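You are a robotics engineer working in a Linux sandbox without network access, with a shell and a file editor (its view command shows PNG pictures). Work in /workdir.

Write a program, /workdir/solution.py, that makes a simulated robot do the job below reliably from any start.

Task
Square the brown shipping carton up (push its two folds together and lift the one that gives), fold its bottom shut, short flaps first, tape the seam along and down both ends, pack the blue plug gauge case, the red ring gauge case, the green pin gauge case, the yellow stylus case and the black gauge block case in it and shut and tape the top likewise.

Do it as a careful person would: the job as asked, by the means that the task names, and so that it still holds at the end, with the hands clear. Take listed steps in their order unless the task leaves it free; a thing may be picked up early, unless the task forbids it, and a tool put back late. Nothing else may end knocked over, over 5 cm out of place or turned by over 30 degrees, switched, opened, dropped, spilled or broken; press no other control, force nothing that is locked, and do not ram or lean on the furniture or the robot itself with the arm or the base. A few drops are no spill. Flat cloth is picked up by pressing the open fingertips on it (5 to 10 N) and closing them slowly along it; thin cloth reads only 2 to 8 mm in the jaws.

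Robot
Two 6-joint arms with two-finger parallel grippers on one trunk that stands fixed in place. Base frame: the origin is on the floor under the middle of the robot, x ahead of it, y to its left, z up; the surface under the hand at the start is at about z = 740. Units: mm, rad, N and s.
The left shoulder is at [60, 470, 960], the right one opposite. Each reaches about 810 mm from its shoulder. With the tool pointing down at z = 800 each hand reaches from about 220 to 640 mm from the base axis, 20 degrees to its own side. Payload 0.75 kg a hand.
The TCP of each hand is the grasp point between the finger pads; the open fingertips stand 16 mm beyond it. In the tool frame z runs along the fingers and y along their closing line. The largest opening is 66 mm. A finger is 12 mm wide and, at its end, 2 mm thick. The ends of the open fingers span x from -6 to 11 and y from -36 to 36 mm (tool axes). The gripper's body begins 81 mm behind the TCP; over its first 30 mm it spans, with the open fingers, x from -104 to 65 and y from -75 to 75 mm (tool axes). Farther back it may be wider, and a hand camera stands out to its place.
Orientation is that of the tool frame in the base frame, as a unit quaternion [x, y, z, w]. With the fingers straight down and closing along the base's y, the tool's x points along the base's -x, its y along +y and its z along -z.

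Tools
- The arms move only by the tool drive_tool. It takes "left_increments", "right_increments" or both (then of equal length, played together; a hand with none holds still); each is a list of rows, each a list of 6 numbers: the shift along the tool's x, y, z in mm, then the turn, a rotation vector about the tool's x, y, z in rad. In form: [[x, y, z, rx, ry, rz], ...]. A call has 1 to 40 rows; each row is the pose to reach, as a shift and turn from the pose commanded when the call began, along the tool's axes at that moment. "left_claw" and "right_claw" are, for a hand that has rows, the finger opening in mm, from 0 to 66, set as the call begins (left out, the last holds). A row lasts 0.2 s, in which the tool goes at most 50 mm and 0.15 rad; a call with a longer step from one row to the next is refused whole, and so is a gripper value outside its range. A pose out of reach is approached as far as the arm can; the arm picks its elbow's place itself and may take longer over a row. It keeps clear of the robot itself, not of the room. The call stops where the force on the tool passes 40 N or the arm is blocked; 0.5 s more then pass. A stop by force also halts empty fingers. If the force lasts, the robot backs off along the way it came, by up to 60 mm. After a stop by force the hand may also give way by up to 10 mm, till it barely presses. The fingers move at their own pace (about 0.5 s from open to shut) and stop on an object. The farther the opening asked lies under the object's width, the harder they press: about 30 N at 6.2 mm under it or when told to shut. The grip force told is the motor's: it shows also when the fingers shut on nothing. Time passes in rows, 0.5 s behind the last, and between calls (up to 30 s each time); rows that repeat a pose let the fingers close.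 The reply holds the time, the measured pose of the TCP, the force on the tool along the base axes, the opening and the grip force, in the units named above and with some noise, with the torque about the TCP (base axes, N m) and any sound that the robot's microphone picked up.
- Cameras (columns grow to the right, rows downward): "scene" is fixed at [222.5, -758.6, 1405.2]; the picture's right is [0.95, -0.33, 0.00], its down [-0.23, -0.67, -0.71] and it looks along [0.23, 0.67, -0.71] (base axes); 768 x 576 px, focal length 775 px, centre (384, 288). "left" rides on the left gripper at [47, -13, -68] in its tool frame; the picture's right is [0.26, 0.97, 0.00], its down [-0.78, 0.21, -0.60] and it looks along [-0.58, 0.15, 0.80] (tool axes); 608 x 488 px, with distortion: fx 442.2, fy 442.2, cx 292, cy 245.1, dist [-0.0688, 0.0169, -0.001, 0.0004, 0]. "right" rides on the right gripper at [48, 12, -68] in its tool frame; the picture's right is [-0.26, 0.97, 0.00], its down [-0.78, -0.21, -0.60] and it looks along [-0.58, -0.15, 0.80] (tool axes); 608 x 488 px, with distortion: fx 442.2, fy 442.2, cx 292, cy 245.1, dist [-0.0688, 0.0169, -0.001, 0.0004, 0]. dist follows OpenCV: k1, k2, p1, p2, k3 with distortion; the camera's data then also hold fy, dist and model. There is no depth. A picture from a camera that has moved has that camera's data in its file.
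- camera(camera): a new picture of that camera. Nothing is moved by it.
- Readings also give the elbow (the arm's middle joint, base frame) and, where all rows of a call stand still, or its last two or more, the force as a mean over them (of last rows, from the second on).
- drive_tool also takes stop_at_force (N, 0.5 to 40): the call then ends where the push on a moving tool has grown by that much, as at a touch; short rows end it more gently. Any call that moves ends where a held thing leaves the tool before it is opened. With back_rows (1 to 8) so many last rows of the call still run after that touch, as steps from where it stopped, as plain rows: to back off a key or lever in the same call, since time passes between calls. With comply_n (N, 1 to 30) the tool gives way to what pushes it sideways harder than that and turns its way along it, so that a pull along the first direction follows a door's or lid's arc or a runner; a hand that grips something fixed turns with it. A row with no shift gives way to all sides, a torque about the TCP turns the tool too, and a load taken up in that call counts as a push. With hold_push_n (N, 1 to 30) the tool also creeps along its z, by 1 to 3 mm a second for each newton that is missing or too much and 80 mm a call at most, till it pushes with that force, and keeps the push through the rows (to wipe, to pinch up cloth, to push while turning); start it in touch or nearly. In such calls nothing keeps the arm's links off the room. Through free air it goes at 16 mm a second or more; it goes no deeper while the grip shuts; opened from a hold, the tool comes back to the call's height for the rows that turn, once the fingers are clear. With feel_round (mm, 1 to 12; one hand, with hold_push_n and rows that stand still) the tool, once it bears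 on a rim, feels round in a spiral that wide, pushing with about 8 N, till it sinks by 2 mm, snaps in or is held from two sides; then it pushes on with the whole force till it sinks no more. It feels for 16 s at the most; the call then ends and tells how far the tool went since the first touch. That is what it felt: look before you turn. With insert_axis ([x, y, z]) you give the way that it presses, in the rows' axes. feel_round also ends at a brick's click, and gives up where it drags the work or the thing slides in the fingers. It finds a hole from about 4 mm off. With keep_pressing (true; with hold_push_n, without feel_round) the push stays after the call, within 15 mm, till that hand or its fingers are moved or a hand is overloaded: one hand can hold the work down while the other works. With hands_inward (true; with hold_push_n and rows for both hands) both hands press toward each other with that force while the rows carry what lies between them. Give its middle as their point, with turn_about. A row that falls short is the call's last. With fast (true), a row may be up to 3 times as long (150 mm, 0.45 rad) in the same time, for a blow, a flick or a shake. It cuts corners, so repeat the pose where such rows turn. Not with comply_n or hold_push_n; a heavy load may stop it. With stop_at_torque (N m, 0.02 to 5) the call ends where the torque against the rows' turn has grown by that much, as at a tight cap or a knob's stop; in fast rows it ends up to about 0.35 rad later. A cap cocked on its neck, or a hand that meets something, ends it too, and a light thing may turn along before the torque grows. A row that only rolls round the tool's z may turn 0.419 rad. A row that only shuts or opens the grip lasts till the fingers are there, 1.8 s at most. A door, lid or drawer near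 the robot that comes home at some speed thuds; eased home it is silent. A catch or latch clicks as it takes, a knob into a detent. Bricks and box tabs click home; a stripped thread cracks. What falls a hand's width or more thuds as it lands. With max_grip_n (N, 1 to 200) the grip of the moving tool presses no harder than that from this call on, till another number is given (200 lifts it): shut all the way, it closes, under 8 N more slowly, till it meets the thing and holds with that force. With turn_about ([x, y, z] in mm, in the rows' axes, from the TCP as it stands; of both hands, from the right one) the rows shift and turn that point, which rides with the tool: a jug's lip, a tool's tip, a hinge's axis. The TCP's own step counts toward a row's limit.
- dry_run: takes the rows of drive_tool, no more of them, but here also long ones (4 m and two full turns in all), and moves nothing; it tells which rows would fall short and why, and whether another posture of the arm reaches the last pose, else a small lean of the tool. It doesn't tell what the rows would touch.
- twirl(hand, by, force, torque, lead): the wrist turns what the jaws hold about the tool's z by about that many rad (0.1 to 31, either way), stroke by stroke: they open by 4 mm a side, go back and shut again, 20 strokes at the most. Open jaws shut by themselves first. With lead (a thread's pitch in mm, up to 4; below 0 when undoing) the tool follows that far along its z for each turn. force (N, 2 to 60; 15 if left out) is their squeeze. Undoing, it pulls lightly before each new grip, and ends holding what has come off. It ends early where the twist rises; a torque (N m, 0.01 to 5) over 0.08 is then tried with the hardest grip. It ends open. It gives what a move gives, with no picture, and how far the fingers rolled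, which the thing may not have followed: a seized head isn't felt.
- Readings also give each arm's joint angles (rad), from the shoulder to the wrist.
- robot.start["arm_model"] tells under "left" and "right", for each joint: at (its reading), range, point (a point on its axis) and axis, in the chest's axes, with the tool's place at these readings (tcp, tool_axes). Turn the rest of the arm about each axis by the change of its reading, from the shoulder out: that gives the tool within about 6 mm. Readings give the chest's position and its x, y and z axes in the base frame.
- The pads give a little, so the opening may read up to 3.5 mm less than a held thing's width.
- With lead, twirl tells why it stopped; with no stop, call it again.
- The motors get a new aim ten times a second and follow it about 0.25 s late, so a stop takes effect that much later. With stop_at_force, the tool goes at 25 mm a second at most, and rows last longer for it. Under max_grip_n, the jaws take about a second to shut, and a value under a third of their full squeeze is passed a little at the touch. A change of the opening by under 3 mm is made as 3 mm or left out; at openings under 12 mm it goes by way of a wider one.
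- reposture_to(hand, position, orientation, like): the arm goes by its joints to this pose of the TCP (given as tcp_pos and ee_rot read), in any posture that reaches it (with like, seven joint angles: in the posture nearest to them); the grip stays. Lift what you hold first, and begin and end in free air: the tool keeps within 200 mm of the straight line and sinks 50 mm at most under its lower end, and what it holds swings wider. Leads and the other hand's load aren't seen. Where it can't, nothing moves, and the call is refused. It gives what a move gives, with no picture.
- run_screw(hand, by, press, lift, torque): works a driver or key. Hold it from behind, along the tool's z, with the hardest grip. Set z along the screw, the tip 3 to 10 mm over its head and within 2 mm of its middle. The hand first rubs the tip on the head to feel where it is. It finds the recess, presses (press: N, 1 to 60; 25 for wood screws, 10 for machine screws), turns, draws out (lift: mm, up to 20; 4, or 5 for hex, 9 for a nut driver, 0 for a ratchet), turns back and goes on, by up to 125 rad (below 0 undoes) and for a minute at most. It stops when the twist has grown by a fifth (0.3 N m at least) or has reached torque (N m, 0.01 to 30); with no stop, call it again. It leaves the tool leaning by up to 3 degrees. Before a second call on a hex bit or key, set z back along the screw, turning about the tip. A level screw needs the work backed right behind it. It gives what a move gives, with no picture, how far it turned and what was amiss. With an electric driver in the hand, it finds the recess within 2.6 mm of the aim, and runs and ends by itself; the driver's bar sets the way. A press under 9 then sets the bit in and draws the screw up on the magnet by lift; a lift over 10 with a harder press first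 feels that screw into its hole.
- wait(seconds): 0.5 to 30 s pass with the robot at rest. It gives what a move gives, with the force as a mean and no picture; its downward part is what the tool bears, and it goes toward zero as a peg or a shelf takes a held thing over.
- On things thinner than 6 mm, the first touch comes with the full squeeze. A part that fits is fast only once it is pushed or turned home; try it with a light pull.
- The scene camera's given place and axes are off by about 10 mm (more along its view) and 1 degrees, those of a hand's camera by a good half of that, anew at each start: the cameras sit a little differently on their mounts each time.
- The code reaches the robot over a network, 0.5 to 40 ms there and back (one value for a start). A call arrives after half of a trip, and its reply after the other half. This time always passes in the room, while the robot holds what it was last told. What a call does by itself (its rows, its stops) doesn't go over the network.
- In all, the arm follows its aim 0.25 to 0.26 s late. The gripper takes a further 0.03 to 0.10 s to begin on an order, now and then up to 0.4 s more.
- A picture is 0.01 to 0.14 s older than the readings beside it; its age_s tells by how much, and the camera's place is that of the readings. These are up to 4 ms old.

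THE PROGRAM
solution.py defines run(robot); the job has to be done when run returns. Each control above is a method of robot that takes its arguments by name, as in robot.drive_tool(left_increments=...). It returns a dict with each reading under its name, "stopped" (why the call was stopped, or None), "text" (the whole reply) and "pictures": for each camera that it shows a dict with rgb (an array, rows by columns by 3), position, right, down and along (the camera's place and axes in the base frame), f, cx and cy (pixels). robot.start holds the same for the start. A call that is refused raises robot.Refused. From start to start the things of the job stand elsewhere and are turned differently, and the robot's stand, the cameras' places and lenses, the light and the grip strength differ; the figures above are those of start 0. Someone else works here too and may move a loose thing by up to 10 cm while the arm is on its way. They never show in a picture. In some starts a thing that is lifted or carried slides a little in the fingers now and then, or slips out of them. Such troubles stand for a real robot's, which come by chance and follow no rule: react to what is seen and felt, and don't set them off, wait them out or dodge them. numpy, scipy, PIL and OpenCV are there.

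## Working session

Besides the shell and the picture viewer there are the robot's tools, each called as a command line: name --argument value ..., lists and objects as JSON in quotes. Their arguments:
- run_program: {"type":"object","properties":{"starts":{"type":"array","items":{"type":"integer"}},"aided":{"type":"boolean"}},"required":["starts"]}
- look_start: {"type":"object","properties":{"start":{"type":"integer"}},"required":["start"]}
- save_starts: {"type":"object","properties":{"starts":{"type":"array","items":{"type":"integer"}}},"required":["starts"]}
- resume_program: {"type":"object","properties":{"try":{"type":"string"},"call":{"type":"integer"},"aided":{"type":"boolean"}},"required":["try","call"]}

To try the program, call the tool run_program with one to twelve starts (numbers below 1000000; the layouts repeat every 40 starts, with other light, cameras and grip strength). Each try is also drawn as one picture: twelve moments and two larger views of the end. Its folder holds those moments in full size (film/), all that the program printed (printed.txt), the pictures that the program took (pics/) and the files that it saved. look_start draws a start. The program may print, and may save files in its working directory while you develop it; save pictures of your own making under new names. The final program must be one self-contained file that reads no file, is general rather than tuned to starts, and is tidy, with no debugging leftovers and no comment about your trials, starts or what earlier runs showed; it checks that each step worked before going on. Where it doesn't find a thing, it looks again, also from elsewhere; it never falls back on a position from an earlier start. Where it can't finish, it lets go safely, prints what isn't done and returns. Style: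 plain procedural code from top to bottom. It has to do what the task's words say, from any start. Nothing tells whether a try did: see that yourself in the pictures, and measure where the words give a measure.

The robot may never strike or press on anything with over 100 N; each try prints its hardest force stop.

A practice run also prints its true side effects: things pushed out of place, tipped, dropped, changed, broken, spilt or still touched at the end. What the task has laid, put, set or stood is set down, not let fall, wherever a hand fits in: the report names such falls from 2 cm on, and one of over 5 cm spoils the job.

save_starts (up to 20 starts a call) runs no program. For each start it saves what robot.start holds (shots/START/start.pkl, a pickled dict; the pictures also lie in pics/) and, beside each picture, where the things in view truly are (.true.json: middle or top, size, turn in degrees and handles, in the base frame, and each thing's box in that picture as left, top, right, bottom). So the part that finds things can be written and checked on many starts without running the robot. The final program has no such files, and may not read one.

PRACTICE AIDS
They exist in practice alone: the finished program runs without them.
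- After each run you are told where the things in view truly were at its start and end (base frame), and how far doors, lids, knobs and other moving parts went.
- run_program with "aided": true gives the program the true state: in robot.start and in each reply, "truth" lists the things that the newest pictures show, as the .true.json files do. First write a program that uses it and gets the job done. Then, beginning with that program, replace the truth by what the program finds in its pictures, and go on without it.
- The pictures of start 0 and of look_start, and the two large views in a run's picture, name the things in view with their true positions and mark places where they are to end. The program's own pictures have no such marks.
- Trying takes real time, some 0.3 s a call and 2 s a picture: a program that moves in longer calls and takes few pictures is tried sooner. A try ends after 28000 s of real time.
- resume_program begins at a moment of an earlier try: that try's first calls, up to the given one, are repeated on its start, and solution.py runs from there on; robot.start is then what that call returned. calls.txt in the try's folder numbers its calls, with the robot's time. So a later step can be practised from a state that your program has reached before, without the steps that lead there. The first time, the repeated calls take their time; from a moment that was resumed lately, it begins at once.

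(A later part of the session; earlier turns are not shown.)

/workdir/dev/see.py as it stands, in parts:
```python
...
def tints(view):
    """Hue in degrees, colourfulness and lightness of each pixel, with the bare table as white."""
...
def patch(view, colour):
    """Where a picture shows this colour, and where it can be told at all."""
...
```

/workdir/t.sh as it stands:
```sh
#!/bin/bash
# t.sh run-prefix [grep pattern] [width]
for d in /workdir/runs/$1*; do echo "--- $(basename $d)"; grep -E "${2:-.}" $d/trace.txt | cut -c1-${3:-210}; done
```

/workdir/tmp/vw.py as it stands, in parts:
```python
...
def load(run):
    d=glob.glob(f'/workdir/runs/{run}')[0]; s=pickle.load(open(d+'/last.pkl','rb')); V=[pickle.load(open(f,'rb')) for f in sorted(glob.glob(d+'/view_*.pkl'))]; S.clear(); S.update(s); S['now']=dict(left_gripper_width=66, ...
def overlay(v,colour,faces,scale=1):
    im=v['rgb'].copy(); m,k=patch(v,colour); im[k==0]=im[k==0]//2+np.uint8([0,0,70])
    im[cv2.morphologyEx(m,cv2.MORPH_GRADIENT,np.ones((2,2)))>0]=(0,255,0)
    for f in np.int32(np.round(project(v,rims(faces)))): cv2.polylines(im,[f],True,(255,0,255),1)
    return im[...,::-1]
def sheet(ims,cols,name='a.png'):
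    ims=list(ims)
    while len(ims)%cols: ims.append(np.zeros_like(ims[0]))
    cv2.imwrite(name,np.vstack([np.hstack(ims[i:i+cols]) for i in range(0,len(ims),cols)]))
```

```bash
cd /workdir; ./t.sh 067 '===|!!|GAVE' 170 | grep -v '=== step' ; du -sh runs; df -h /workdir | tail -1
```

```text
--- 067_start118
  !!  Trouble('the tape gun is not to be seen in the hand') ['tape_up:374', 'hang_gun:329', 'measure_gun:303', 'check:29']
  !!  Trouble('the tape gun is not to be seen in the hand') ['tape_up:374', 'hang_gun:329', 'measure_gun:303', 'check:29']
  !!  Trouble('the tape gun has been moved') ['tape_up:373', 'take_gun:313', 'check:29']
  !!  Trouble('the tape gun has been moved') ['tape_up:373', 'take_gun:313', 'check:29']
GAVE UP
--- 067_start202
  !!  Trouble('there is no room for packing') ['make_room:451', 'check:29']
  !!  Trouble('there is no room for packing') ['make_room:451', 'check:29']
  !!  Trouble('there is no room for packing') ['make_room:451', 'check:29']
  !!  Trouble('there is no room for packing') ['make_room:451', 'check:29']
GAVE UP
--- 067_start247
  !!  Trouble('an arm does not reach that far') ['tape_up:375', 'strip:345', 'approach:23', 'move:196']
  !!  Trouble('an arm does not reach that far') ['tape_up:375', 'strip:345', 'approach:23', 'move:196']
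  !!  Trouble('an arm does not reach that far') ['tape_up:375', 'strip:345', 'approach:23', 'move:196']
  !!  Trouble('an arm does not reach that far') ['tape_up:375', 'strip:345', 'approach:23', 'move:196']
GAVE UP
--- 067_start307
  !!  Trouble('the carton is not to be seen') ['square:219', 'locate:76']
  !!  Trouble('stopped in row 3 (left hand): the force on the tool passed its limit at 40 N (the readings are from after the stop); the commanded pose is now the measured
  !!  Trouble('stopped in row 12 (right hand): the force on the tool passed its limit at 50 N (the readings are from after the stop); the commanded pose is now the measur
  !!  Trouble('stopped in row 12 (right hand): the force on the tool passed its limit at 40 N (the readings are from after the stop); the commanded pose is now the measur
GAVE UP
--- 067_start333
  !!  Trouble('the tape gun is not to be seen in the hand') ['tape_up:374', 'hang_gun:329', 'measure_gun:303', 'check:29']
  !!  Trouble('the tape is not cut') ['tape_up:375', 'strip:354', 'check:29']
  !!  Trouble('stopped in row 6 (right hand): the force on the tool passed its limit at 51 N (the readings are from after the stop); the commanded pose is now the measure
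  !!  Trouble('stopped in row 6 (right hand): the force on the tool passed its limit at 53 N (the readings are from after the stop); the commanded pose is now the measure
  !!  Trouble('stopped in row 6 (right hand): the force on the tool passed its limit at 50 N (the readings are from after the stop); the commanded pose is now the measure
  !!  Trouble('stopped in row 6 (right hand): the force on the tool passed its limit at 49 N (the readings are from after the stop); the commanded pose is now the measure
GAVE UP
--- 067_start385
  !!  Trouble('stopped in row 5 (right hand): the force on the tool passed its limit at 43 N (the readings are from after the stop); the commanded pose is now the measure
  !!  Trouble('the tape gun is not to be seen in the hand') ['tape_up:376', 'hang_gun:329', 'measure_gun:303', 'check:29']
  !!  Trouble('stopped in row 6 (right hand): the force on the tool passed its limit at 52 N (the readings are from after the stop); the commanded pose is now the measure
  !!  Trouble('stopped in row 6 (right hand): the force on the tool passed its limit at 51 N (the readings are from after the stop); the commanded pose is now the measure
  !!  Trouble('stopped in row 6 (right hand): the force on the tool passed its limit at 51 N (the readings are from after the stop); the commanded pose is now the measure
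  !!  Trouble('stopped in row 6 (right hand): the force on the tool passed its limit at 48 N (the readings are from after the stop); the commanded pose is now the measure
GAVE UP
--- 067_start400
  !!  Trouble('stopped in row 6 (right hand): the force on the tool passed its limit at 49 N (the readings are from after the stop); the commanded pose is now the measure
  !!  Trouble('stopped in row 6 (right hand): the force on the tool passed its limit at 52 N (the readings are from after the stop); the commanded pose is now the measure
  !!  Trouble('stopped in row 6 (right hand): the force on the tool passed its limit at 48 N (the readings are from after the stop); the commanded pose is now the measure
  !!  Trouble('stopped in row 6 (right hand): the force on the tool passed its limit at 51 N (the readings are from after the stop); the commanded pose is now the measure
GAVE UP
--- 067_start451
  !!  Trouble('the tape gun does not slide') ['slide_gun:166']
=== end call 476 t=1231 real 2540
2.5G	runs
/dev/vda        252G  4.4G   77G   6% /
```

```bash
cd /workdir; ./t.sh 067_start451 . 200 | sed -n 1,140p
```

```text
--- 067_start451
=== step 0 survey call 0 t=0 real 0
   . 47 edge 186.0 flat [387 -239 0] [89 82]
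   . 47 gun [427 -498 0] [70 94]
   . 47 blue [434 172 0] [72 96] [434 170 758] y-82
   . 47 red [466 89 0] [59 94] [466 87 759] y-82
   . 47 green [305 65 -1] [62 85] [305 65 760] y-82
   . 47 yellow [308 154 0] [72 97] [308 152 757] y-82
   . 47 black [384 78 -1] [66 71] [384 76 758] y-82
=== step 1 slide_gun call 47 t=100 real 196
   . 47 lay [0 -45] 18 12.42
   . 49 gun [390 -499 -14] [89 97] [388 -499 769] y-14
#51 approach<slide r[401 -493 804] e[-1 0 0] F[2 -1 3] w0   | M[387 -238 746] y2 t-0,0 
#52 slide<slide_gun r[398 -492 795] e[-3 1 -1] F[-1 -1 18] w0   | M[387 -238 746] y2 t-0,0 
#53 slide<slide_gun r[402 -538 795] e[-1 0 -1] F[-6 5 7] w0   | M[387 -238 746] y2 t-0,0 
#54 slide<slide_gun r[401 -539 855] e[-1 -1 -1] F[0 0 -4] w0   | M[387 -238 746] y2 t-0,0 
   . 56 gun [395 -542 -12] [90 93] [392 -544 769] y-12
=== step 2 square call 56 t=118 real 229
   . 60 locate side [388 -234] [2 1 -2 2 -1 5] q0.83 | M[387 -238 747] y2 t-0,0
   . 60 plan [0 0] 0.0 0 7
#63 square l[381 -26 741] e[-1 0 0] F[-3 6 8] w0 r[393 -452 741] e[-1 0 2] F[-2 -1 15] w65   | M[387 -238 747] y2 t-0,0 
#64 square l[369 -47 744] e[-13 -11 3] F[-5 16 6] w0 r[393 -445 741] e[-1 -3 2] F[-4 -23 15] w66   | M[387 -243 747] y3 t0,-0 
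#65 square l[373 -43 744] e[-9 -8 3] F[-7 20 8] w0 r[394 -437 775] e[0 -1 -1] F[0 -17 -2] w66   | LW=14 M[389 -238 763] y2 t0,-0 
#66 square l[374 -42 741] e[-8 -7 0] F[-6 8 10] w0 r[393 -397 851] e[0 0 0] F[2 -8 0] w66   | LW=45 M[389 -217 801] y2 t0,-0 
#67 square l[376 -39 741] e[-6 -3 0] F[0 -3 2] w0 r[391 -350 885] e[-1 1 -1] F[-4 -9 8] w66   | LW=66 M[390 -191 817] y2 t0,-0 
#68 square l[376 -38 741] e[-5 -3 0] F[4 -8 3] w0 r[390 -320 896] e[-1 2 -1] F[-3 -8 14] w66   | LW=77 M[389 -176 823] y2 t1,-0 
#69 square l[378 75 938] e[0 0 -3] F[6 -5 -1] w0   | LW=77 M[389 -175 822] y2 t-0,-0 
#70 square r[392 -173 855] e[7 -11 6] F[-4 -13 15] w66   | LW=135 M[388 -102 800] y1 t-0,0 
#71 square l[377 78 942] e[-2 3 1] F[2 -2 -1] w0 r[393 -170 854] e[7 -9 6] F[0 -5 15] w66   | LW=135 M[388 -99 800] y1 t0,-0 
#72 square r[390 -325 895] e[-1 0 -1] F[6 5 -1] w66   | LW=93 M[389 -152 823] y1 t-0,-0 
#73 square r[390 -345 954] e[-1 0 -2] F[0 0 -3] w66   | LW=93 M[389 -152 823] y1 t-0,-0 
   . 77 locate side [389 -149] [1 93 -4 3 2 -1] q0.89 | LW=93 M[389 -152 823] y1 t0,-0
=== step 3 stand_up call 77 t=189 real 368
   . 77 place [385 -165 0] 19.87
#79 approach<stand_up r[321 -152 911] e[0 0 0] F[-2 -6 2] w60   | LW=93 M[389 -152 823] y1 t-0,-0 
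#80 stand_up r[322 -150 912] e[1 2 1] F[-2 -4 3] w3   | BBF=-12 LW=93 M[391 -151 825] y1 t-0,1 
#81 stand_up r[466 -167 943] e[-1 0 3] F[-7 -6 1] w2   | LW=88 M[385 -163 872] y0 t-0,90 
#82 stand_up r[467 -168 940] e[0 -1 0] F[-4 -2 -1] w30   | LW=88 M[385 -163 871] y-0 t-0,90 
#83 stand_up r[467 -168 1019] e[0 -1 -1] F[-9 -7 -4] w30   | LW=88 M[385 -163 871] y-0 t-0,90 
   . 87 locate flaps [384 -160] [0 87 2 0 1 -1] q0.76 | LW=88 M[385 -163 872] y-0 t-0,90
=== step 4 bring_back call 87 t=211 real 407
   . 87 place [385 -165 0] 19.87
=== step 5 fold_short call 87 t=211 real 407
#90 approach<fold_short l[408 13 951] e[0 0 -1] F[-5 5 -2] w66 r[407 -333 949] e[-1 0 -3] F[1 0 -4] w66   | LW=88 M[385 -163 872] y-0 t-0,90 
#91 fold_short l[407 -38 874] e[0 -3 4] F[8 -13 2] w66 r[408 -282 872] e[0 4 3] F[2 2 6] w66   | LBF=147 LW=89 RBF=148 M[386 -161 871] y-1 t-0,90 
#92 fold_short l[406 -37 877] e[-2 -2 7] F[3 -5 -1] w66 r[407 -285 868] e[-1 1 -1] F[1 2 4] w66   | LBF=145 LW=89 RBF=154 M[385 -161 871] y-1 t-0,90 
#93 fold_short l[407 -51 930] e[0 0 -3] F[6 -10 0] w66 r[407 -268 930] e[-1 0 -2] F[0 0 -4] w66   | LBF=89 LW=89 RBF=94 M[385 -162 871] y-1 t-0,90 
#94 fold_short l[408 -38 1014] e[0 1 -3] F[-1 0 -4] w66 r[408 -281 1013] e[0 1 -3] F[1 0 -3] w66   | LBF=89 LW=89 RBF=94 M[385 -162 871] y-1 t-0,90 
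=== step 6 fold_long call 94 t=248 real 454
   . 98 locate flaps [385 -155] [-1 88 0 90 1 90] q0.74 | LBF=89 LW=89 RBF=94 M[385 -162 871] y-1 t-0,90
#101 approach<fold_long l[279 -108 983] e[0 -1 2] F[0 4 -2] w0 r[492 -102 978] e[-1 1 -3] F[9 5 1] w0   | LBF=89 LW=89 RBF=94 M[385 -161 871] y-1 t-0,90 
#102 fold_long l[365 -111 927] e[1 -1 4] F[2 -4 13] w0 r[409 -111 927] e[1 0 3] F[4 0 13] w0   | BBF=90 FBF=90 LBF=90 LW=88 RBF=94 M[382 -164 871] y-5 t-0,90 
#103 fold_long l[366 -110 927] e[2 0 3] F[1 0 12] w0 r[408 -111 926] e[1 0 3] F[2 0 12] w0   | BBF=90 FBF=90 LBF=91 LW=88 RBF=94 M[382 -164 871] y-5 t0,90 
#104 fold_long l[341 -110 969] e[0 0 -1] F[3 -8 -2] w0 r[431 -104 968] e[0 0 -1] F[-6 -4 -2] w0   | BBF=53 FBF=53 LBF=89 LW=88 RBF=94 M[382 -163 871] y-5 t-0,90 
#105 fold_long l[320 -108 1030] e[0 0 -3] F[0 0 -3] w0 r[452 -103 1031] e[0 -1 -2] F[-7 -4 -2] w0   | BBF=53 FBF=53 LBF=89 LW=88 RBF=94 M[382 -163 871] y-5 t-0,90 
=== step 7 tape_up call 105 t=294 real 514
   . 107 gun [394 -543 -11] [88 81] [392 -544 769] y-12
   . 109 again [0 1 0] 0.95
#110 take_gun<tape_up r[293 -542 763] e[-1 -1 0] F[2 0 4] w54   | BBF=53 FBF=53 LBF=89 LW=88 RBF=94 M[382 -163 871] y-5 t-0,90 
#111 take_gun<tape_up r[294 -541 763] e[0 0 0] F[1 0 3] w54   | BBF=53 FBF=53 LBF=89 LW=88 RBF=94 M[382 -163 871] y-5 t-0,90 
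#112 take_gun<tape_up r[294 -541 762] e[0 0 -1] F[0 -2 8] w22   | BBF=53 FBF=53 LBF=89 LW=88 RBF=94 M[382 -163 871] y-5 t-0,90 
#113 take_gun<tape_up r[365 -553 1048] e[0 1 -5] F[1 0 -9] w22   | BBF=53 FBF=53 LBF=89 LW=88 RBF=94 M[382 -163 871] y-5 t-0,90 roller[477 -610 846] sw-29 rock0 rel[436 136 -78]
#114 hang_gun<tape_up r[377 -426 908] e[-2 -1 -2] F[5 1 1] w22   | BBF=53 FBF=53 LBF=89 LW=88 RBF=94 M[382 -163 871] y-5 t-0,90 roller[501 -432 946] sw15 rock0 rel[257 143 22]
#116 measure_gun<hang_gun r[380 -423 909] e[1 2 -1] F[-5 1 -10] w22   | BBF=53 FBF=53 LBF=89 LW=88 RBF=94 M[382 -163 871] y-5 t-0,90 roller[424 -417 920] sw15 rock1 rel[249 66 -3]
#118 measure_gun<hang_gun r[382 -423 910] e[3 3 0] F[-6 1 -10] w22   | BBF=53 FBF=53 LBF=89 LW=88 RBF=94 M[382 -163 871] y-5 t-0,90 roller[398 -383 920] sw15 rock1 rel[218 36 -3]
   . 119 held [16 243 -2 0] 0.78 roller[398 -383 920] sw15 rock1 rel[218 36 -3]
#120 hang_gun<tape_up r[378 -425 908] e[-1 0 -2] F[5 1 -1] w22   | BBF=53 FBF=53 LBF=89 LW=88 RBF=94 M[382 -163 871] y-5 t-0,90 roller[509 -432 949] sw23 rock0 rel[256 152 26]
#122 measure_gun<hang_gun r[380 -424 910] e[1 1 0] F[-5 0 -10] w22   | BBF=53 FBF=53 LBF=89 LW=88 RBF=94 M[382 -163 871] y-5 t-0,90 roller[389 -425 915] sw24 rock-0 rel[260 31 -8]
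#124 measure_gun<hang_gun r[381 -424 910] e[2 1 0] F[-5 1 -10] w22   | BBF=53 FBF=53 LBF=89 LW=88 RBF=94 M[382 -163 871] y-5 t-0,90 roller[387 -417 917] sw23 rock0 rel[252 29 -7]
   . 125 held [24 243 -2 0] 0.82 roller[387 -417 917] sw23 rock0 rel[252 29 -7]
   . 129 locate flaps [383 -164] [-5 87 56 90 54 90] q0.83 | BBF=53 FBF=53 LBF=89 LW=88 RBF=94 M[382 -163 871] y-5 t-0,90
#131 approach<strip l[393 -85 927] e[4 0 7] F[4 -4 19] w66   | BBF=90 FBF=90 LBF=90 LW=88 RBF=94 M[385 -164 871] y-5 t0,90 roller[390 -417 918] sw23 rock1 rel[252 28 -5]
#132 strip<tape_up r[373 -224 980] e[-4 -41 7] F[-5 -2 -9] w22   | BBF=90 FBF=90 LBF=91 LW=88 RBF=94 M[385 -164 871] y-5 t0,90 roller[377 -230 980] sw23 rock1 rel[67 -2 57]
#133 strip<tape_up r[376 -182 973] e[-1 2 0] F[-5 -3 -9] w22   | BBF=90 FBF=90 LBF=91 LW=88 RBF=94 M[385 -164 871] y-5 t0,90 roller[380 -187 973] sw23 rock0 rel[24 -3 50]
#134 listen<strip r[377 -268 917] e[6 33 3] F[1 2 5] w23  rip, rip, rip | BBF=90 FBF=90 LBF=91 LW=88 RBF=94 M[385 -164 871] y-5 t0,90 roller[377 -253 934] sw25 rock-6 rel[90 0 10]
#135 listen<strip r[370 -310 905] e[-1 -10 -10] F[-4 4 -8] w22  rip | BBF=90 FBF=90 LBF=91 LW=88 RBF=94 M[385 -163 871] y-5 t-0,90 roller[378 -330 891] sw22 rock5 rel[166 8 -32]
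#136 listen<strip r[373 -275 905] e[3 0 3] F[-1 -10 2] w23  rip, rip | BBF=90 FBF=90 LBF=91 LW=88 RBF=94 M[386 -162 871] y-5 t0,90 roller[380 -295 879] sw22 rock7 rel[133 6 -44]
#137 listen<strip r[375 -269 891] e[4 -4 1] F[-1 -8 -4] w23  snap | BBF=90 FBF=90 LBF=91 LW=88 RBF=94 M[386 -160 871] y-5 t-0,90 roller[381 -298 876] sw22 rock7 rel[138 7 -47]
#138 strip<tape_up r[359 -431 910] e[1 2 0] F[3 -1 1] w22   | BBF=90 FBF=90 LBF=91 LW=88 RBF=94 M[386 -160 871] y-5 t-0,90 roller[367 -453 912] sw22 rock4 rel[294 7 -11]
#139 strip<tape_up l[390 -84 968] e[1 1 -3] F[0 0 -3] w66   | BBF=90 FBF=90 LBF=91 LW=88 RBF=94 M[384 -158 871] y-5 t0,90 roller[366 -453 911] sw23 rock4 rel[296 6 -12]
   . 139 heard rip, rip, riprip | rip, rip | snap
#140 hang_gun<tape_up r[361 -432 908] e[-1 1 -2] F[4 0 1] w22   | BBF=90 FBF=90 LBF=91 LW=88 RBF=94 M[384 -158 871] y-5 t0,90 roller[374 -453 915] sw22 rock4 rel[295 14 -9]
#142 measure_gun<hang_gun r[361 -432 910] e[-1 1 0] F[-4 0 -9] w22   | BBF=90 FBF=90 LBF=91 LW=88 RBF=94 M[384 -158 871] y-5 t-0,90 roller[378 -449 915] sw23 rock4 rel[291 18 -8]
#144 measure_gun<hang_gun r[365 -431 910] e[3 2 0] F[-5 2 -9] w22   | BBF=90 FBF=90 LBF=91 LW=88 RBF=94 M[384 -158 871] y-5 t-0,90 roller[386 -425 917] sw23 rock4 rel[266 23 -7]
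   . 145 held [23 246 -1 4] 0.73 roller[386 -425 917] sw23 rock4 rel[266 23 -7]
   . 149 locate flaps [386 -156] [-3 87 90 90 90 90] q0.75 | BBF=90 FBF=90 LBF=91 LW=88 RBF=94 M[384 -158 871] y-5 t0,90
   . 149 seam 0.1793246 -1.0 -1.43
#151 approach<strip l[332 -80 930] e[1 1 7] F[0 1 20] w0   | BBF=90 FBF=90 LBF=91 LW=88 RBF=94 M[385 -158 871] y-5 t-0,90 roller[386 -428 918] sw23 rock4 rel[269 23 -6]
#152 strip<tape_up r[374 -178 989] e[-21 -201 100] F[-4 -2 -9] w22   | BBF=90 FBF=90 LBF=91 LW=88 RBF=94 M[385 -158 871] y-5 t-0,90 roller[372 -197 983] sw23 rock4 rel[40 -9 60]
#153 strip<tape_up r[393 25 888] e[-2 1 -1] F[-5 -8 -10] w22   | BBF=90 FBF=90 LBF=91 LW=88 RBF=94 M[385 -158 871] y-5 t-0,90 roller[391 6 886] sw23 rock4 rel[-163 -7 -38]
#154 listen<strip r[380 -118 928] e[14 174 13] F[4 5 9] w22  rip, rip, rip, rip, rip | BBF=90 FBF=90 LBF=91 LW=88 RBF=94 M[384 -158 871] y-5 t-0,90 roller[391 -103 935] sw21 rock-5 rel[-55 2 12]
#155 listen<strip r[372 -263 917] e[7 29 2] F[1 2 4] w23  rip, rip, rip, rip, rip, rip | BBF=90 FBF=90 LBF=91 LW=88 RBF=94 M[384 -158 871] y-5 t-0,90 roller[383 -250 934] sw21 rock-6 rel[91 6 10]
#156 listen<strip r[366 -302 906] e[1 -10 -9] F[-2 3 -6] w22  rip | BBF=90 FBF=90 LBF=91 LW=88 RBF=94 M[384 -158 871] y-5 t-0,90 roller[379 -325 890] sw20 rock6 rel[167 8 -34]
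#157 listen<strip r[374 -271 904] e[7 -3 2] F[0 -10 2] w23  rip, rip | BBF=90 FBF=90 LBF=91 LW=88 RBF=94 M[388 -156 871] y-3 t-0,90 roller[388 -291 877] sw20 rock7 rel[136 6 -47]
#158 listen<strip r[373 -264 889] e[5 -8 -1] F[-1 -10 -5] w23  snap | BBF=90 FBF=90 LBF=91 LW=88 RBF=94 M[389 -155 871] y-3 t-0,90 roller[386 -295 873] sw20 rock7 rel[139 4 -51]
#159 strip<tape_up r[361 -424 911] e[1 2 1] F[0 0 -1] w22   | BBF=90 FBF=90 LBF=91 LW=88 RBF=94 M[389 -155 871] y-3 t-0,90 roller[372 -445 912] sw21 rock4 rel[290 -2 -12]
#160 strip<tape_up l[333 -79 971] e[2 2 -2] F[1 0 -3] w0   | BBF=90 FBF=90 LBF=91 LW=88 RBF=94 M[388 -155 871] y-3 t-0,90 roller[374 -445 911] sw20 rock4 rel[290 0 -13]
   . 160 heard rip, rip, rip, rip, riprip, rip, rip, rip, rip, riprip | rip, rip | snap
   . 161 lay [0 -45] 18 15.17
#162 lay_gun<tape_up r[524 -629 765] e[0 -1 0] F[0 1 -1] w22   | BBF=90 FBF=90 LBF=91 LW=88 RBF=94 M[388 -155 871] y-3 t-0,90 roller[530 -645 765] sw21 rock3 rel[481 166 -159]
#163 lay_gun<tape_up r[292 -539 803] e[9 -4 39] F[1 0 3] w22   | BBF=90 FBF=90 LBF=91 LW=88 RBF=94 M[388 -155 871] y-3 t-0,90 roller[517 -634 769] sw-78 rock1 rel[471 152 -154]
#164 lay_gun<tape_up r[284 -537 766] e[1 -2 1] F[3 0 2] w22   | BBF=90 FBF=90 LBF=91 LW=88 RBF=94 M[388 -155 871] y-3 t-0,90 roller[513 -630 767] sw-88 rock0 rel[468 149 -157]
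#165 lay_gun<tape_up r[283 -536 765] e[0 -1 0] F[1 0 3] w50   | BBF=90 FBF=90 LBF=91 LW=88 RBF=94 M[388 -155 871] y-3 t-0,90 
#166 lay_gun<tape_up r[282 -535 852] e[-1 0 -2] F[-1 0 -4] w50   | BBF=90 FBF=90 LBF=91 LW=88 RBF=94 M[388 -155 871] y-3 t-0,90 
   . 168 gun [391 -545 -13] [87 98] [389 -547 769] y-14 old
   . 172 locate flaps [391 -151] [-3 88 90 90 90 90] q0.86 | BBF=90 FBF=90 LBF=91 LW=88 RBF=94 M[388 -156 871] y-3 t-0,90
   . 172 seam 0.008902814 -2.0 -0.57
   . 174 tint [-20 303 214] [10 9 7 6 8 10 11 10 9 7 6 5 4 4 5 21 20 20]
   . 176 tint [-128 -269 224] [21 21 22 19 19 19 19 20 20 19 20 19 20 19 22 19 19 10]
=== step 8 turn_over call 176 t=494 real 1027
   . 180 locate flaps [388 -153] [-3 89 90 90 90 90] q0.77 | BBF=90 FBF=90 LBF=91 LW=88 RBF=94 M[388 -156 871] y-3 t-0,90
   . 180 seam 0.0132897915 9.5 1.15
   . 180 place [400 -150 0] 11.77
#184 approach<quarter_turn l[439 -23 887] e[2 1 0] F[-4 2 2] w40 r[421 -289 887] e[0 0 1] F[-5 0 4] w40   | BBF=90 FBF=90 LBF=91 LW=88 RBF=94 M[388 -156 871] y-3 t-0,90 
#185 quarter_turn<turn_over l[436 -36 885] e[0 0 -1] F[-7 6 4] w40 r[422 -277 887] e[0 0 1] F[-3 -1 3] w40   | BBF=90 FBF=90 LBF=91 LW=88 RBF=94 M[388 -155 871] y-3 t-0,90 
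#186 quarter_turn<turn_over l[438 -37 885] e[1 0 -1] F[-6 17 5] w40 r[424 -276 887] e[1 -1 0] F[-4 -13 3] w40   | BBF=90 FBF=90 LBF=91 LW=88 RBF=94 M[389 -155 871] y-3 t0,90 
#187 quarter_turn<turn_over l[348 -29 872] e[3 2 -2] F[3 10 1] w40 r[345 -269 875] e[0 0 1] F[2 -11 1] w40   | BBF=90 FBF=90 LBF=90 LW=88 RBF=92 M[361 -150 832] y0 t-1,0 
#188 quarter_turn<turn_over l[348 -30 866] e[2 1 3] F[-2 18 6] w40 r[344 -269 865] e[-1 0 2] F[-6 -15 7] w40   | BBF=90 FBF=90 LBF=90 LW=88 RBF=92 M[360 -150 824] y-0 t0,0 
#189 quarter_turn<turn_over l[345 -17 862] e[0 0 -2] F[4 -4 -5] w40 r[347 -283 866] e[1 -1 2] F[-2 0 0] w40   | BBF=90 FBF=90 LBF=90 LW=88 RBF=92 M[360 -150 824] y0 t0,-0 
#190 quarter_turn<turn_over l[345 -11 931] e[0 0 -3] F[4 -5 -3] w40 r[346 -289 933] e[0 0 -1] F[1 0 -5] w40   | BBF=90 LBF=90 LW=88 RBF=92 M[360 -150 824] y0 t0,0 
   . 194 locate side [361 -149] [1 88 89 90 90 90] q0.81 | BBF=90 LBF=90 LW=88 RBF=92 M[360 -150 824] y0 t0,0
   . 194 place [370 -240 0] 14.66
#197 approach<quarter_turn l[401 -16 868] e[0 0 0] F[-5 4 3] w40 r[403 -282 869] e[-1 0 1] F[2 -1 2] w40   | LBF=90 LW=88 RBF=92 M[360 -150 824] y0 t0,0 
#198 quarter_turn<turn_over l[401 -27 868] e[0 1 -1] F[-5 5 3] w40 r[403 -270 869] e[-1 0 1] F[-2 -1 2] w40   | BBF=90 LBF=90 LW=88 RBF=92 M[360 -150 824] y0 t0,0 
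#199 quarter_turn<turn_over l[402 -29 868] e[1 1 -1] F[-7 18 5] w40 r[405 -269 869] e[1 -1 1] F[2 -13 1] w40   | BBF=90 LBF=90 LW=88 RBF=92 M[361 -150 824] y0 t-0,0 
#200 quarter_turn<turn_over l[329 -119 843] e[4 2 -2] F[-3 15 2] w40 r[324 -358 846] e[-1 0 1] F[1 -8 2] w40   | BBF=90 LBF=90 LW=88 RBF=90 M[371 -240 801] y-1 t0,-89 
#201 quarter_turn<turn_over l[329 -120 834] e[4 1 1] F[-3 20 5] w40 r[324 -359 836] e[-1 0 2] F[-5 -9 8] w40   | BBF=90 LBF=90 LW=88 RBF=90 M[370 -240 793] y-1 t0,-90 
#202 quarter_turn<turn_over l[325 -106 833] e[0 1 -2] F[5 -6 -4] w40 r[326 -373 835] e[1 0 1] F[-3 1 2] w40   | BBF=90 LBF=90 LW=88 RBF=90 M[370 -241 793] y-1 t0,-90 
#203 quarter_turn<turn_over l[325 -101 902] e[0 1 -2] F[5 -6 -4] w40 r[326 -379 904] e[0 0 -1] F[5 -1 -3] w40   | LBF=90 LW=88 RBF=90 M[370 -241 793] y-1 t0,-90 
   . 207 locate bottom [369 -237] [-1 89 2 3 0 -2] q0.67 | LBF=90 LW=88 M[370 -241 793] y-1 t0,-90
   . 207 locate bottom [369 -237] [-1 89 2 3 0 -2] q0.67 | LBF=90 LW=88 M[370 -241 793] y-1 t0,-90
   . 207 locate bottom [369 -237] [-1 89 2 3 0 -2] q0.67 | LBF=90 LW=88 M[370 -241 793] y-1 t0,-90
   . 207 locate bottom [369 -237] [-1 89 2 3 0 -2] q0.67 | LBF=90 LW=88 M[370 -241 793] y-1 t0,-90
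   . 207 locate bottom [369 -237] [-1 89 2 3 0 -2] q0.67 | LBF=90 LW=88 M[370 -241 793] y-1 t0,-90
   . 207 locate bottom [369 -237] [-1 89 2 3 0 -2] q0.67 | LBF=90 LW=88 M[370 -241 793] y-1 t0,-90
   . 207 locate bottom [369 -238] [-1 89 2 2 0 -1] q0.69 | LBF=90 LW=88 M[370 -241 793] y-1 t0,-90
   . 211 locate bottom [369 -236] [-1 89 2 2 0 0] q0.66 | LW=88 RBF=90 M[370 -241 793] y-1 t-0,-90
   . 211 locate bottom [369 -236] [-1 89 2 2 0 0] q0.66 | LW=88 RBF=90 M[370 -241 793] y-1 t-0,-90
   . 211 locate bottom [369 -236] [-1 89 2 2 0 0] q0.66 | LW=88 RBF=90 M[370 -241 793] y-1 t-0,-90
   . 211 locate bottom [369 -236] [-1 89 2 2 0 -2] q0.66 | LW=88 RBF=90 M[370 -241 793] y-1 t-0,-90
```

```bash
cd /workdir; cat tmp/vw.py tmp/v3.py; ./t.sh 067_start118 . 220 | sed -n '/step 7/,$p' | sed 's/| BBF.*t-\?0,90//' | cut -c1-200 | head -70; ls runs/067_start118 | head -80 | tr '\n' ' '
```

```text
import sys,pickle,glob; sys.path.insert(0,'/workdir/dev')
from job import *
np.set_printoptions(precision=2,suppress=True,linewidth=200)
def load(run):
    d=glob.glob(f'/workdir/runs/{run}')[0]; s=pickle.load(open(d+'/last.pkl','rb')); V=[pickle.load(open(f,'rb')) for f in sorted(glob.glob(d+'/view_*.pkl'))]; S.clear(); S.update(s); S['now']=dict(left_gripper_width=66,right_gripper_width=66); return V
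def overlay(v,colour,faces,scale=1):
    im=v['rgb'].copy(); m,k=patch(v,colour); im[k==0]=im[k==0]//2+np.uint8([0,0,70])
    im[cv2.morphologyEx(m,cv2.MORPH_GRADIENT,np.ones((2,2)))>0]=(0,255,0)
    for f in np.int32(np.round(project(v,rims(faces)))): cv2.polylines(im,[f],True,(255,0,255),1)
    return im[...,::-1]
def sheet(ims,cols,name='a.png'):
    ims=list(ims)
    while len(ims)%cols: ims.append(np.zeros_like(ims[0]))
    cv2.imwrite(name,np.vstack([np.hstack(ims[i:i+cols]) for i in range(0,len(ims),cols)]))
from vw import *
V=load(sys.argv[1]); ns=list(map(int,sys.argv[3:]))
sheet([v['rgb'][...,::-1] for n in ns for v in V if v['n']==n],int(sys.argv[2]))
print([(v['n'],v['hand'][0]) for v in V])
=== step 7 tape_up call 114 t=311 real 534
   . 116 gun [441 -514 3] [88 83] [438 -514 769] y2
   . 118 again [-1 0 0] 0.77
#119 take_gun<tape_up r[344 -536 763] e[-1 1 0] F[2 0 3] w54    
#120 take_gun<tape_up r[345 -537 761] e[-1 0 -2] F[-4 1 2] w54    
#121 take_gun<tape_up r[345 -538 762] e[0 -1 -1] F[-1 0 -4] w54    
#122 take_gun<tape_up r[346 -539 763] e[0 -2 0] F[1 -1 1] w22    
#123 take_gun<tape_up r[416 -536 1049] e[-1 -3 -4] F[1 0 -8] w22    roller[552 -569 860] sw-27 rock1 rel[398 207 -63]
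#124 hang_gun<tape_up r[380 -420 909] e[1 -4 -1] F[5 0 0] w22    roller[515 -429 961] sw11 rock1 rel[263 156 37]
#126 measure_gun<hang_gun r[378 -421 911] e[-1 -5 1] F[-3 0 -7] w22    roller[438 -412 929] sw11 rock1 rel[253 77 5]
#128 measure_gun<hang_gun r[375 -423 909] e[-3 -7 -1] F[-4 2 -10] w22    roller[397 -366 926] sw11 rock0 rel[211 32 3]
   . 129 held [11 223 -1 -3] 0.32 roller[397 -366 926] sw11 rock0 rel[211 32 3]
  !!  Trouble('the tape gun is not to be seen in the hand') ['tape_up:374', 'hang_gun:329', 'measure_gun:303', 'check:29']
#131 draw_back<recover r[376 -425 988] e[1 -1 -2] F[-5 0 -11] w22    roller[400 -368 1005] sw11 rock1 rel[213 35 81]
#133 draw_back<recover l[344 -142 1144] e[0 0 0] F[2 -4 2] w66    roller[397 -368 1005] sw11 rock0 rel[212 33 82]
#134 draw_back<recover l[315 -108 1242] e[-1 -1 -2] F[-2 10 -7] w66    roller[400 -368 1006] sw11 rock1 rel[212 35 82]
   . 135 lay [0 -45] 18 12.42
#136 lay_gun<set_down r[587 -564 763] e[-1 0 -2] F[0 0 -1] w22    roller[646 -566 781] sw11 rock1 rel[386 300 -142]
#137 lay_gun<set_down r[340 -536 811] e[12 -2 47] F[-1 0 2] w22    roller[571 -568 769] sw-68 rock1 rel[395 225 -155]
#138 lay_gun<set_down r[330 -535 766] e[2 -1 2] F[2 -1 2] w22    roller[565 -567 769] sw-81 rock0 rel[394 219 -155]
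#139 lay_gun<set_down r[328 -534 764] e[0 0 0] F[0 0 3] w50    
#140 lay_gun<set_down r[327 -533 851] e[-1 1 -3] F[0 1 -5] w50    
   . 146 locate flaps [384 -154] [-6 89 57 90 54 90] q0.80 
   . 148 gun [426 -516 1] [82 96] [424 -515 769] y0
   . 150 again [-2 1 0] 0.76
#151 take_gun<tape_up r[328 -535 763] e[-1 -1 0] F[2 0 3] w54    
#152 take_gun<tape_up r[327 -535 762] e[-1 -1 -1] F[-1 0 5] w22    
#153 take_gun<tape_up r[401 -535 1048] e[0 -1 -5] F[1 0 -7] w22    roller[532 -568 853] sw-28 rock0 rel[399 186 -70]
#154 hang_gun<tape_up r[355 -423 908] e[-1 -1 -2] F[4 0 -3] w22    roller[489 -431 957] sw12 rock1 rel[266 130 33]
#156 measure_gun<hang_gun r[356 -423 909] e[0 -1 -1] F[-4 0 -9] w22    roller[413 -412 924] sw12 rock0 rel[255 53 0]
#158 measure_gun<hang_gun r[356 -422 910] e[-1 0 0] F[-4 2 -9] w22    roller[377 -367 925] sw12 rock1 rel[214 13 2]
   . 159 held [15 218 2 -5] 0.3 roller[377 -367 925] sw12 rock1 rel[214 13 2]
  !!  Trouble('the tape gun is not to be seen in the hand') ['tape_up:374', 'hang_gun:329', 'measure_gun:303', 'check:29']
#161 draw_back<recover r[355 -422 989] e[-1 0 -1] F[-4 2 -11] w22    roller[374 -367 1004] sw12 rock1 rel[214 10 80]
#163 draw_back<recover l[324 -151 1151] e[0 0 0] F[0 0 0] w66    roller[377 -367 1004] sw12 rock1 rel[214 13 81]
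#164 draw_back<recover l[325 -100 1296] e[0 2 3] F[-3 6 -3] w66    roller[375 -367 1005] sw12 rock0 rel[214 11 81]
   . 165 lay [-60 -45] 30 8.71
#166 lay_gun<set_down r[527 -563 765] e[-1 1 0] F[0 0 -2] w22    roller[585 -565 780] sw12 rock1 rel[391 239 -144]
#167 lay_gun<set_down r[295 -534 848] e[27 0 83] F[1 1 3] w22    roller[518 -567 767] sw-67 rock0 rel[399 172 -156]
#168 lay_gun<set_down r[268 -534 764] e[0 0 0] F[1 1 3] w22    roller[507 -566 768] sw-91 rock0 rel[399 161 -156]
#169 lay_gun<set_down r[267 -533 763] e[-1 1 -2] F[1 0 1] w50    
#170 lay_gun<set_down r[266 -533 852] e[-2 0 -3] F[0 0 -3] w50    
  >> 171 right hand out of reach, approached as far as the arm can row 24 (row 24: the arm would meet the robot's body; short by 3.0 mm and 0.052 rad)
  >> 174 right hand out of reach, approached as far as the arm can row 1 (row 1: the arm would meet the robot's body; short by 15.0 mm and 0.122 rad)
   . 176 locate flaps [385 -154] [-5 88 55 90 56 90] q0.98 
   . 178 gun [367 -514 1] [71 92] [365 -514 769] y0
   . 180 again [0 0 0] 0.0
  !!  Trouble('the tape gun has been moved') ['tape_up:373', 'take_gun:313', 'check:29']
#182 draw_back<recover r[324 -656 851] e[-1 -1 0] F[0 0 2] w66    
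#183 draw_back<recover r[318 -613 1027] e[1 1 -2] F[2 0 -3] w66    
#185 draw_back<recover l[364 82 1090] e[0 0 0] F[1 0 0] w66    
#186 draw_back<recover l[366 132 1248] e[1 1 -2] F[-3 1 -4] w66    
  >> 187 right hand out of reach, approached as far as the arm can row 10 (row 10: the arm would meet the robot's body; short by 5.0 mm and 0.035 rad)
  >> 190 right hand out of reach, approached as far as the arm can row 1 (row 1: the arm would meet the robot's body; short by 16.0 mm and 0.122 rad)
   . 192 locate flaps [385 -152] [-5 86 53 90 56 90] q0.98 
   . 194 gun None [9 86] [365 -514 769] y0
   . 196 gun [367 -513 1] [50 64] [365 -514 769] y0
   . 198 again [0 0 0] 0.0
  !!  Trouble('the tape gun has been moved') ['tape_up:373', 'take_gun:313', 'check:29']
#200 draw_back<recover r[354 -692 937] e[0 0 0] F[0 1 0] w66    
#201 draw_back<recover r[333 -647 1093] e[1 1 -3] F[1 0 -4] w66    
#203 draw_back<recover l[366 82 1090] e[0 0 0] F[-1 0 0] w66    
#204 draw_back<recover l[369 132 1248] e[1 1 -2] F[-3 0 -4] w66    
  >> 205 right hand out of reach, approached as far as the arm can row 13 (row 13: the arm would meet the robot's body; short by 8.0 mm and 0.052 rad)
  >> 208 right hand out of reach, approached as far as the arm can row 1 (row 1: the arm would meet the robot's body; short by 14.0 mm and 0.105 rad)
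   . 210 locate flaps [385 -153] [-6 86 54 90 56 90] q0.95 
GAVE UP
at_0_0.pkl at_103_6.pkl at_114_7.pkl at_47_1.pkl at_56_2.pkl at_86_3.pkl at_96_4.pkl at_96_5.pkl calls.txt film film.png last.pkl pics printed.txt solution.py trace.txt view_0006.pkl view_0008.pkl view_0010.pkl view_0012.pkl view_0014.pkl view_0016.pkl view_0018.pkl view_0020.pkl view_0022.pkl view_0024.pkl view_0026.pkl view_0028.pkl view_0030.pkl view_0033.pkl view_0035.pkl view_0037.pkl view_0039.pkl view_0041.pkl view_0043.pkl view_0045.pkl view_0049.pkl view_0056.pkl view_0059.pkl view_0060.pkl view_0068.pkl view_0069.pkl view_0085.pkl view_0086.pkl view_0095.pkl view_0096.pkl view_0106.pkl view_0107.pkl view_0116.pkl view_0118.pkl view_0127.pkl view_0129.pkl view_0145.pkl view_0146.pkl view_0148.pkl view_0150.pkl view_0157.pkl view_0159.pkl view_0175.pkl view_0176.pkl view_0178.pkl view_0180.pkl view_0191.pkl view_0192.pkl view_0194.pkl view_0196.pkl view_0198.pkl view_0209.pkl view_0210.pkl 
```

```bash
cd /workdir/tmp; python3 v3.py 067_start118 3 127 129 118 157 159 180 >/dev/null
```

```text
(no output)
```

View /workdir/tmp/a.png

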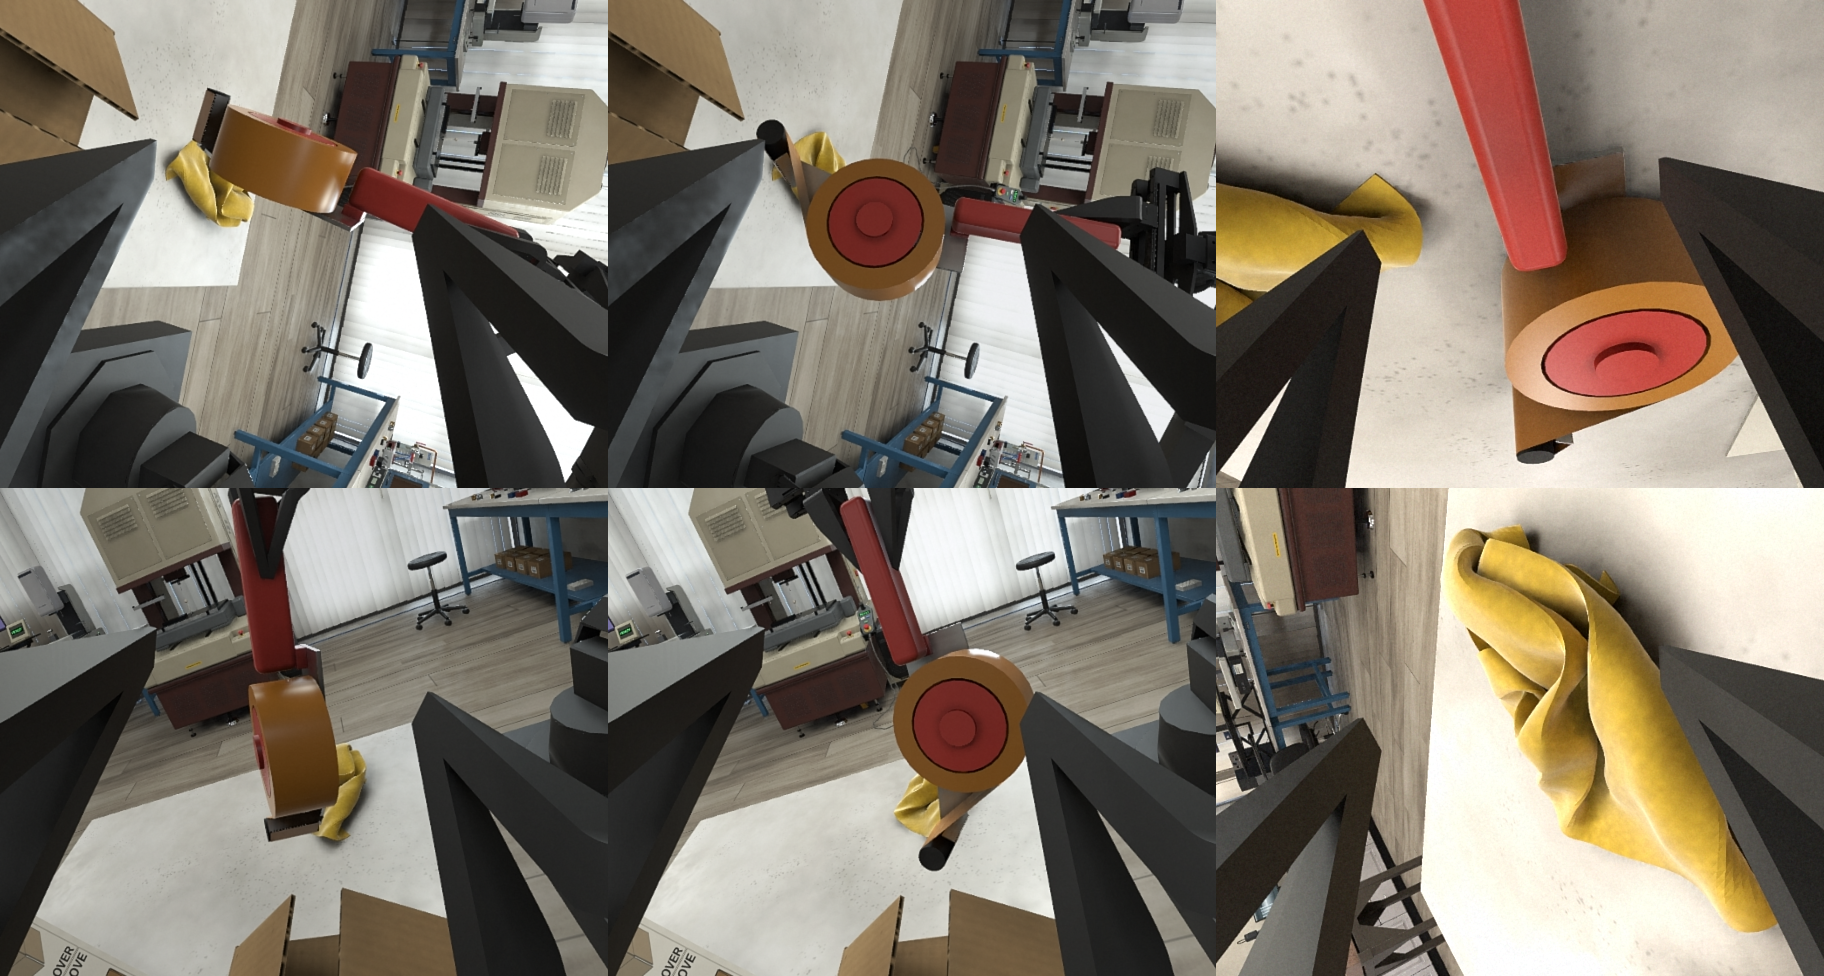

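```bash
cd /workdir/tmp; cat > g1.py <<'E'
from vw import *
ims=[]
for run,ns in (('067_start118',(127,129,157,159)),('067_start451',(117,119))):
    V=load(run)
    for v in V:
        if v['n'] in ns:
            ims.append(overlay(v,'red',[np.zeros((4,3))]))
            h,s,l=tints(v); m,k=patch(v,'red'); print(v['n'],np.percentile(h[m>0],[10,50,90]),np.percentile(s[m>0],[10,50,90]),np.percentile(l[m>0],[10,50,90]))
sheet(ims,3)
E
python3 g1.py
```

```text
127 [ 3.06  8.3  13.18] [0.28 0.38 0.99] [0.2  0.26 0.48]
129 [ 2.31  5.57 12.64] [0.29 0.64 0.95] [0.2  0.39 0.47]
157 [ 3.31  7.1  13.22] [0.29 0.46 0.99] [0.19 0.26 0.46]
159 [ 1.76  5.19 12.08] [0.3  0.75 0.95] [0.2  0.42 0.47]
117 [ 2.4   5.49 10.72] [0.26 0.54 1.  ] [0.22 0.5  0.68]
119 [2.86 4.89 9.99] [0.26 0.87 0.99] [0.23 0.62 0.72]
```

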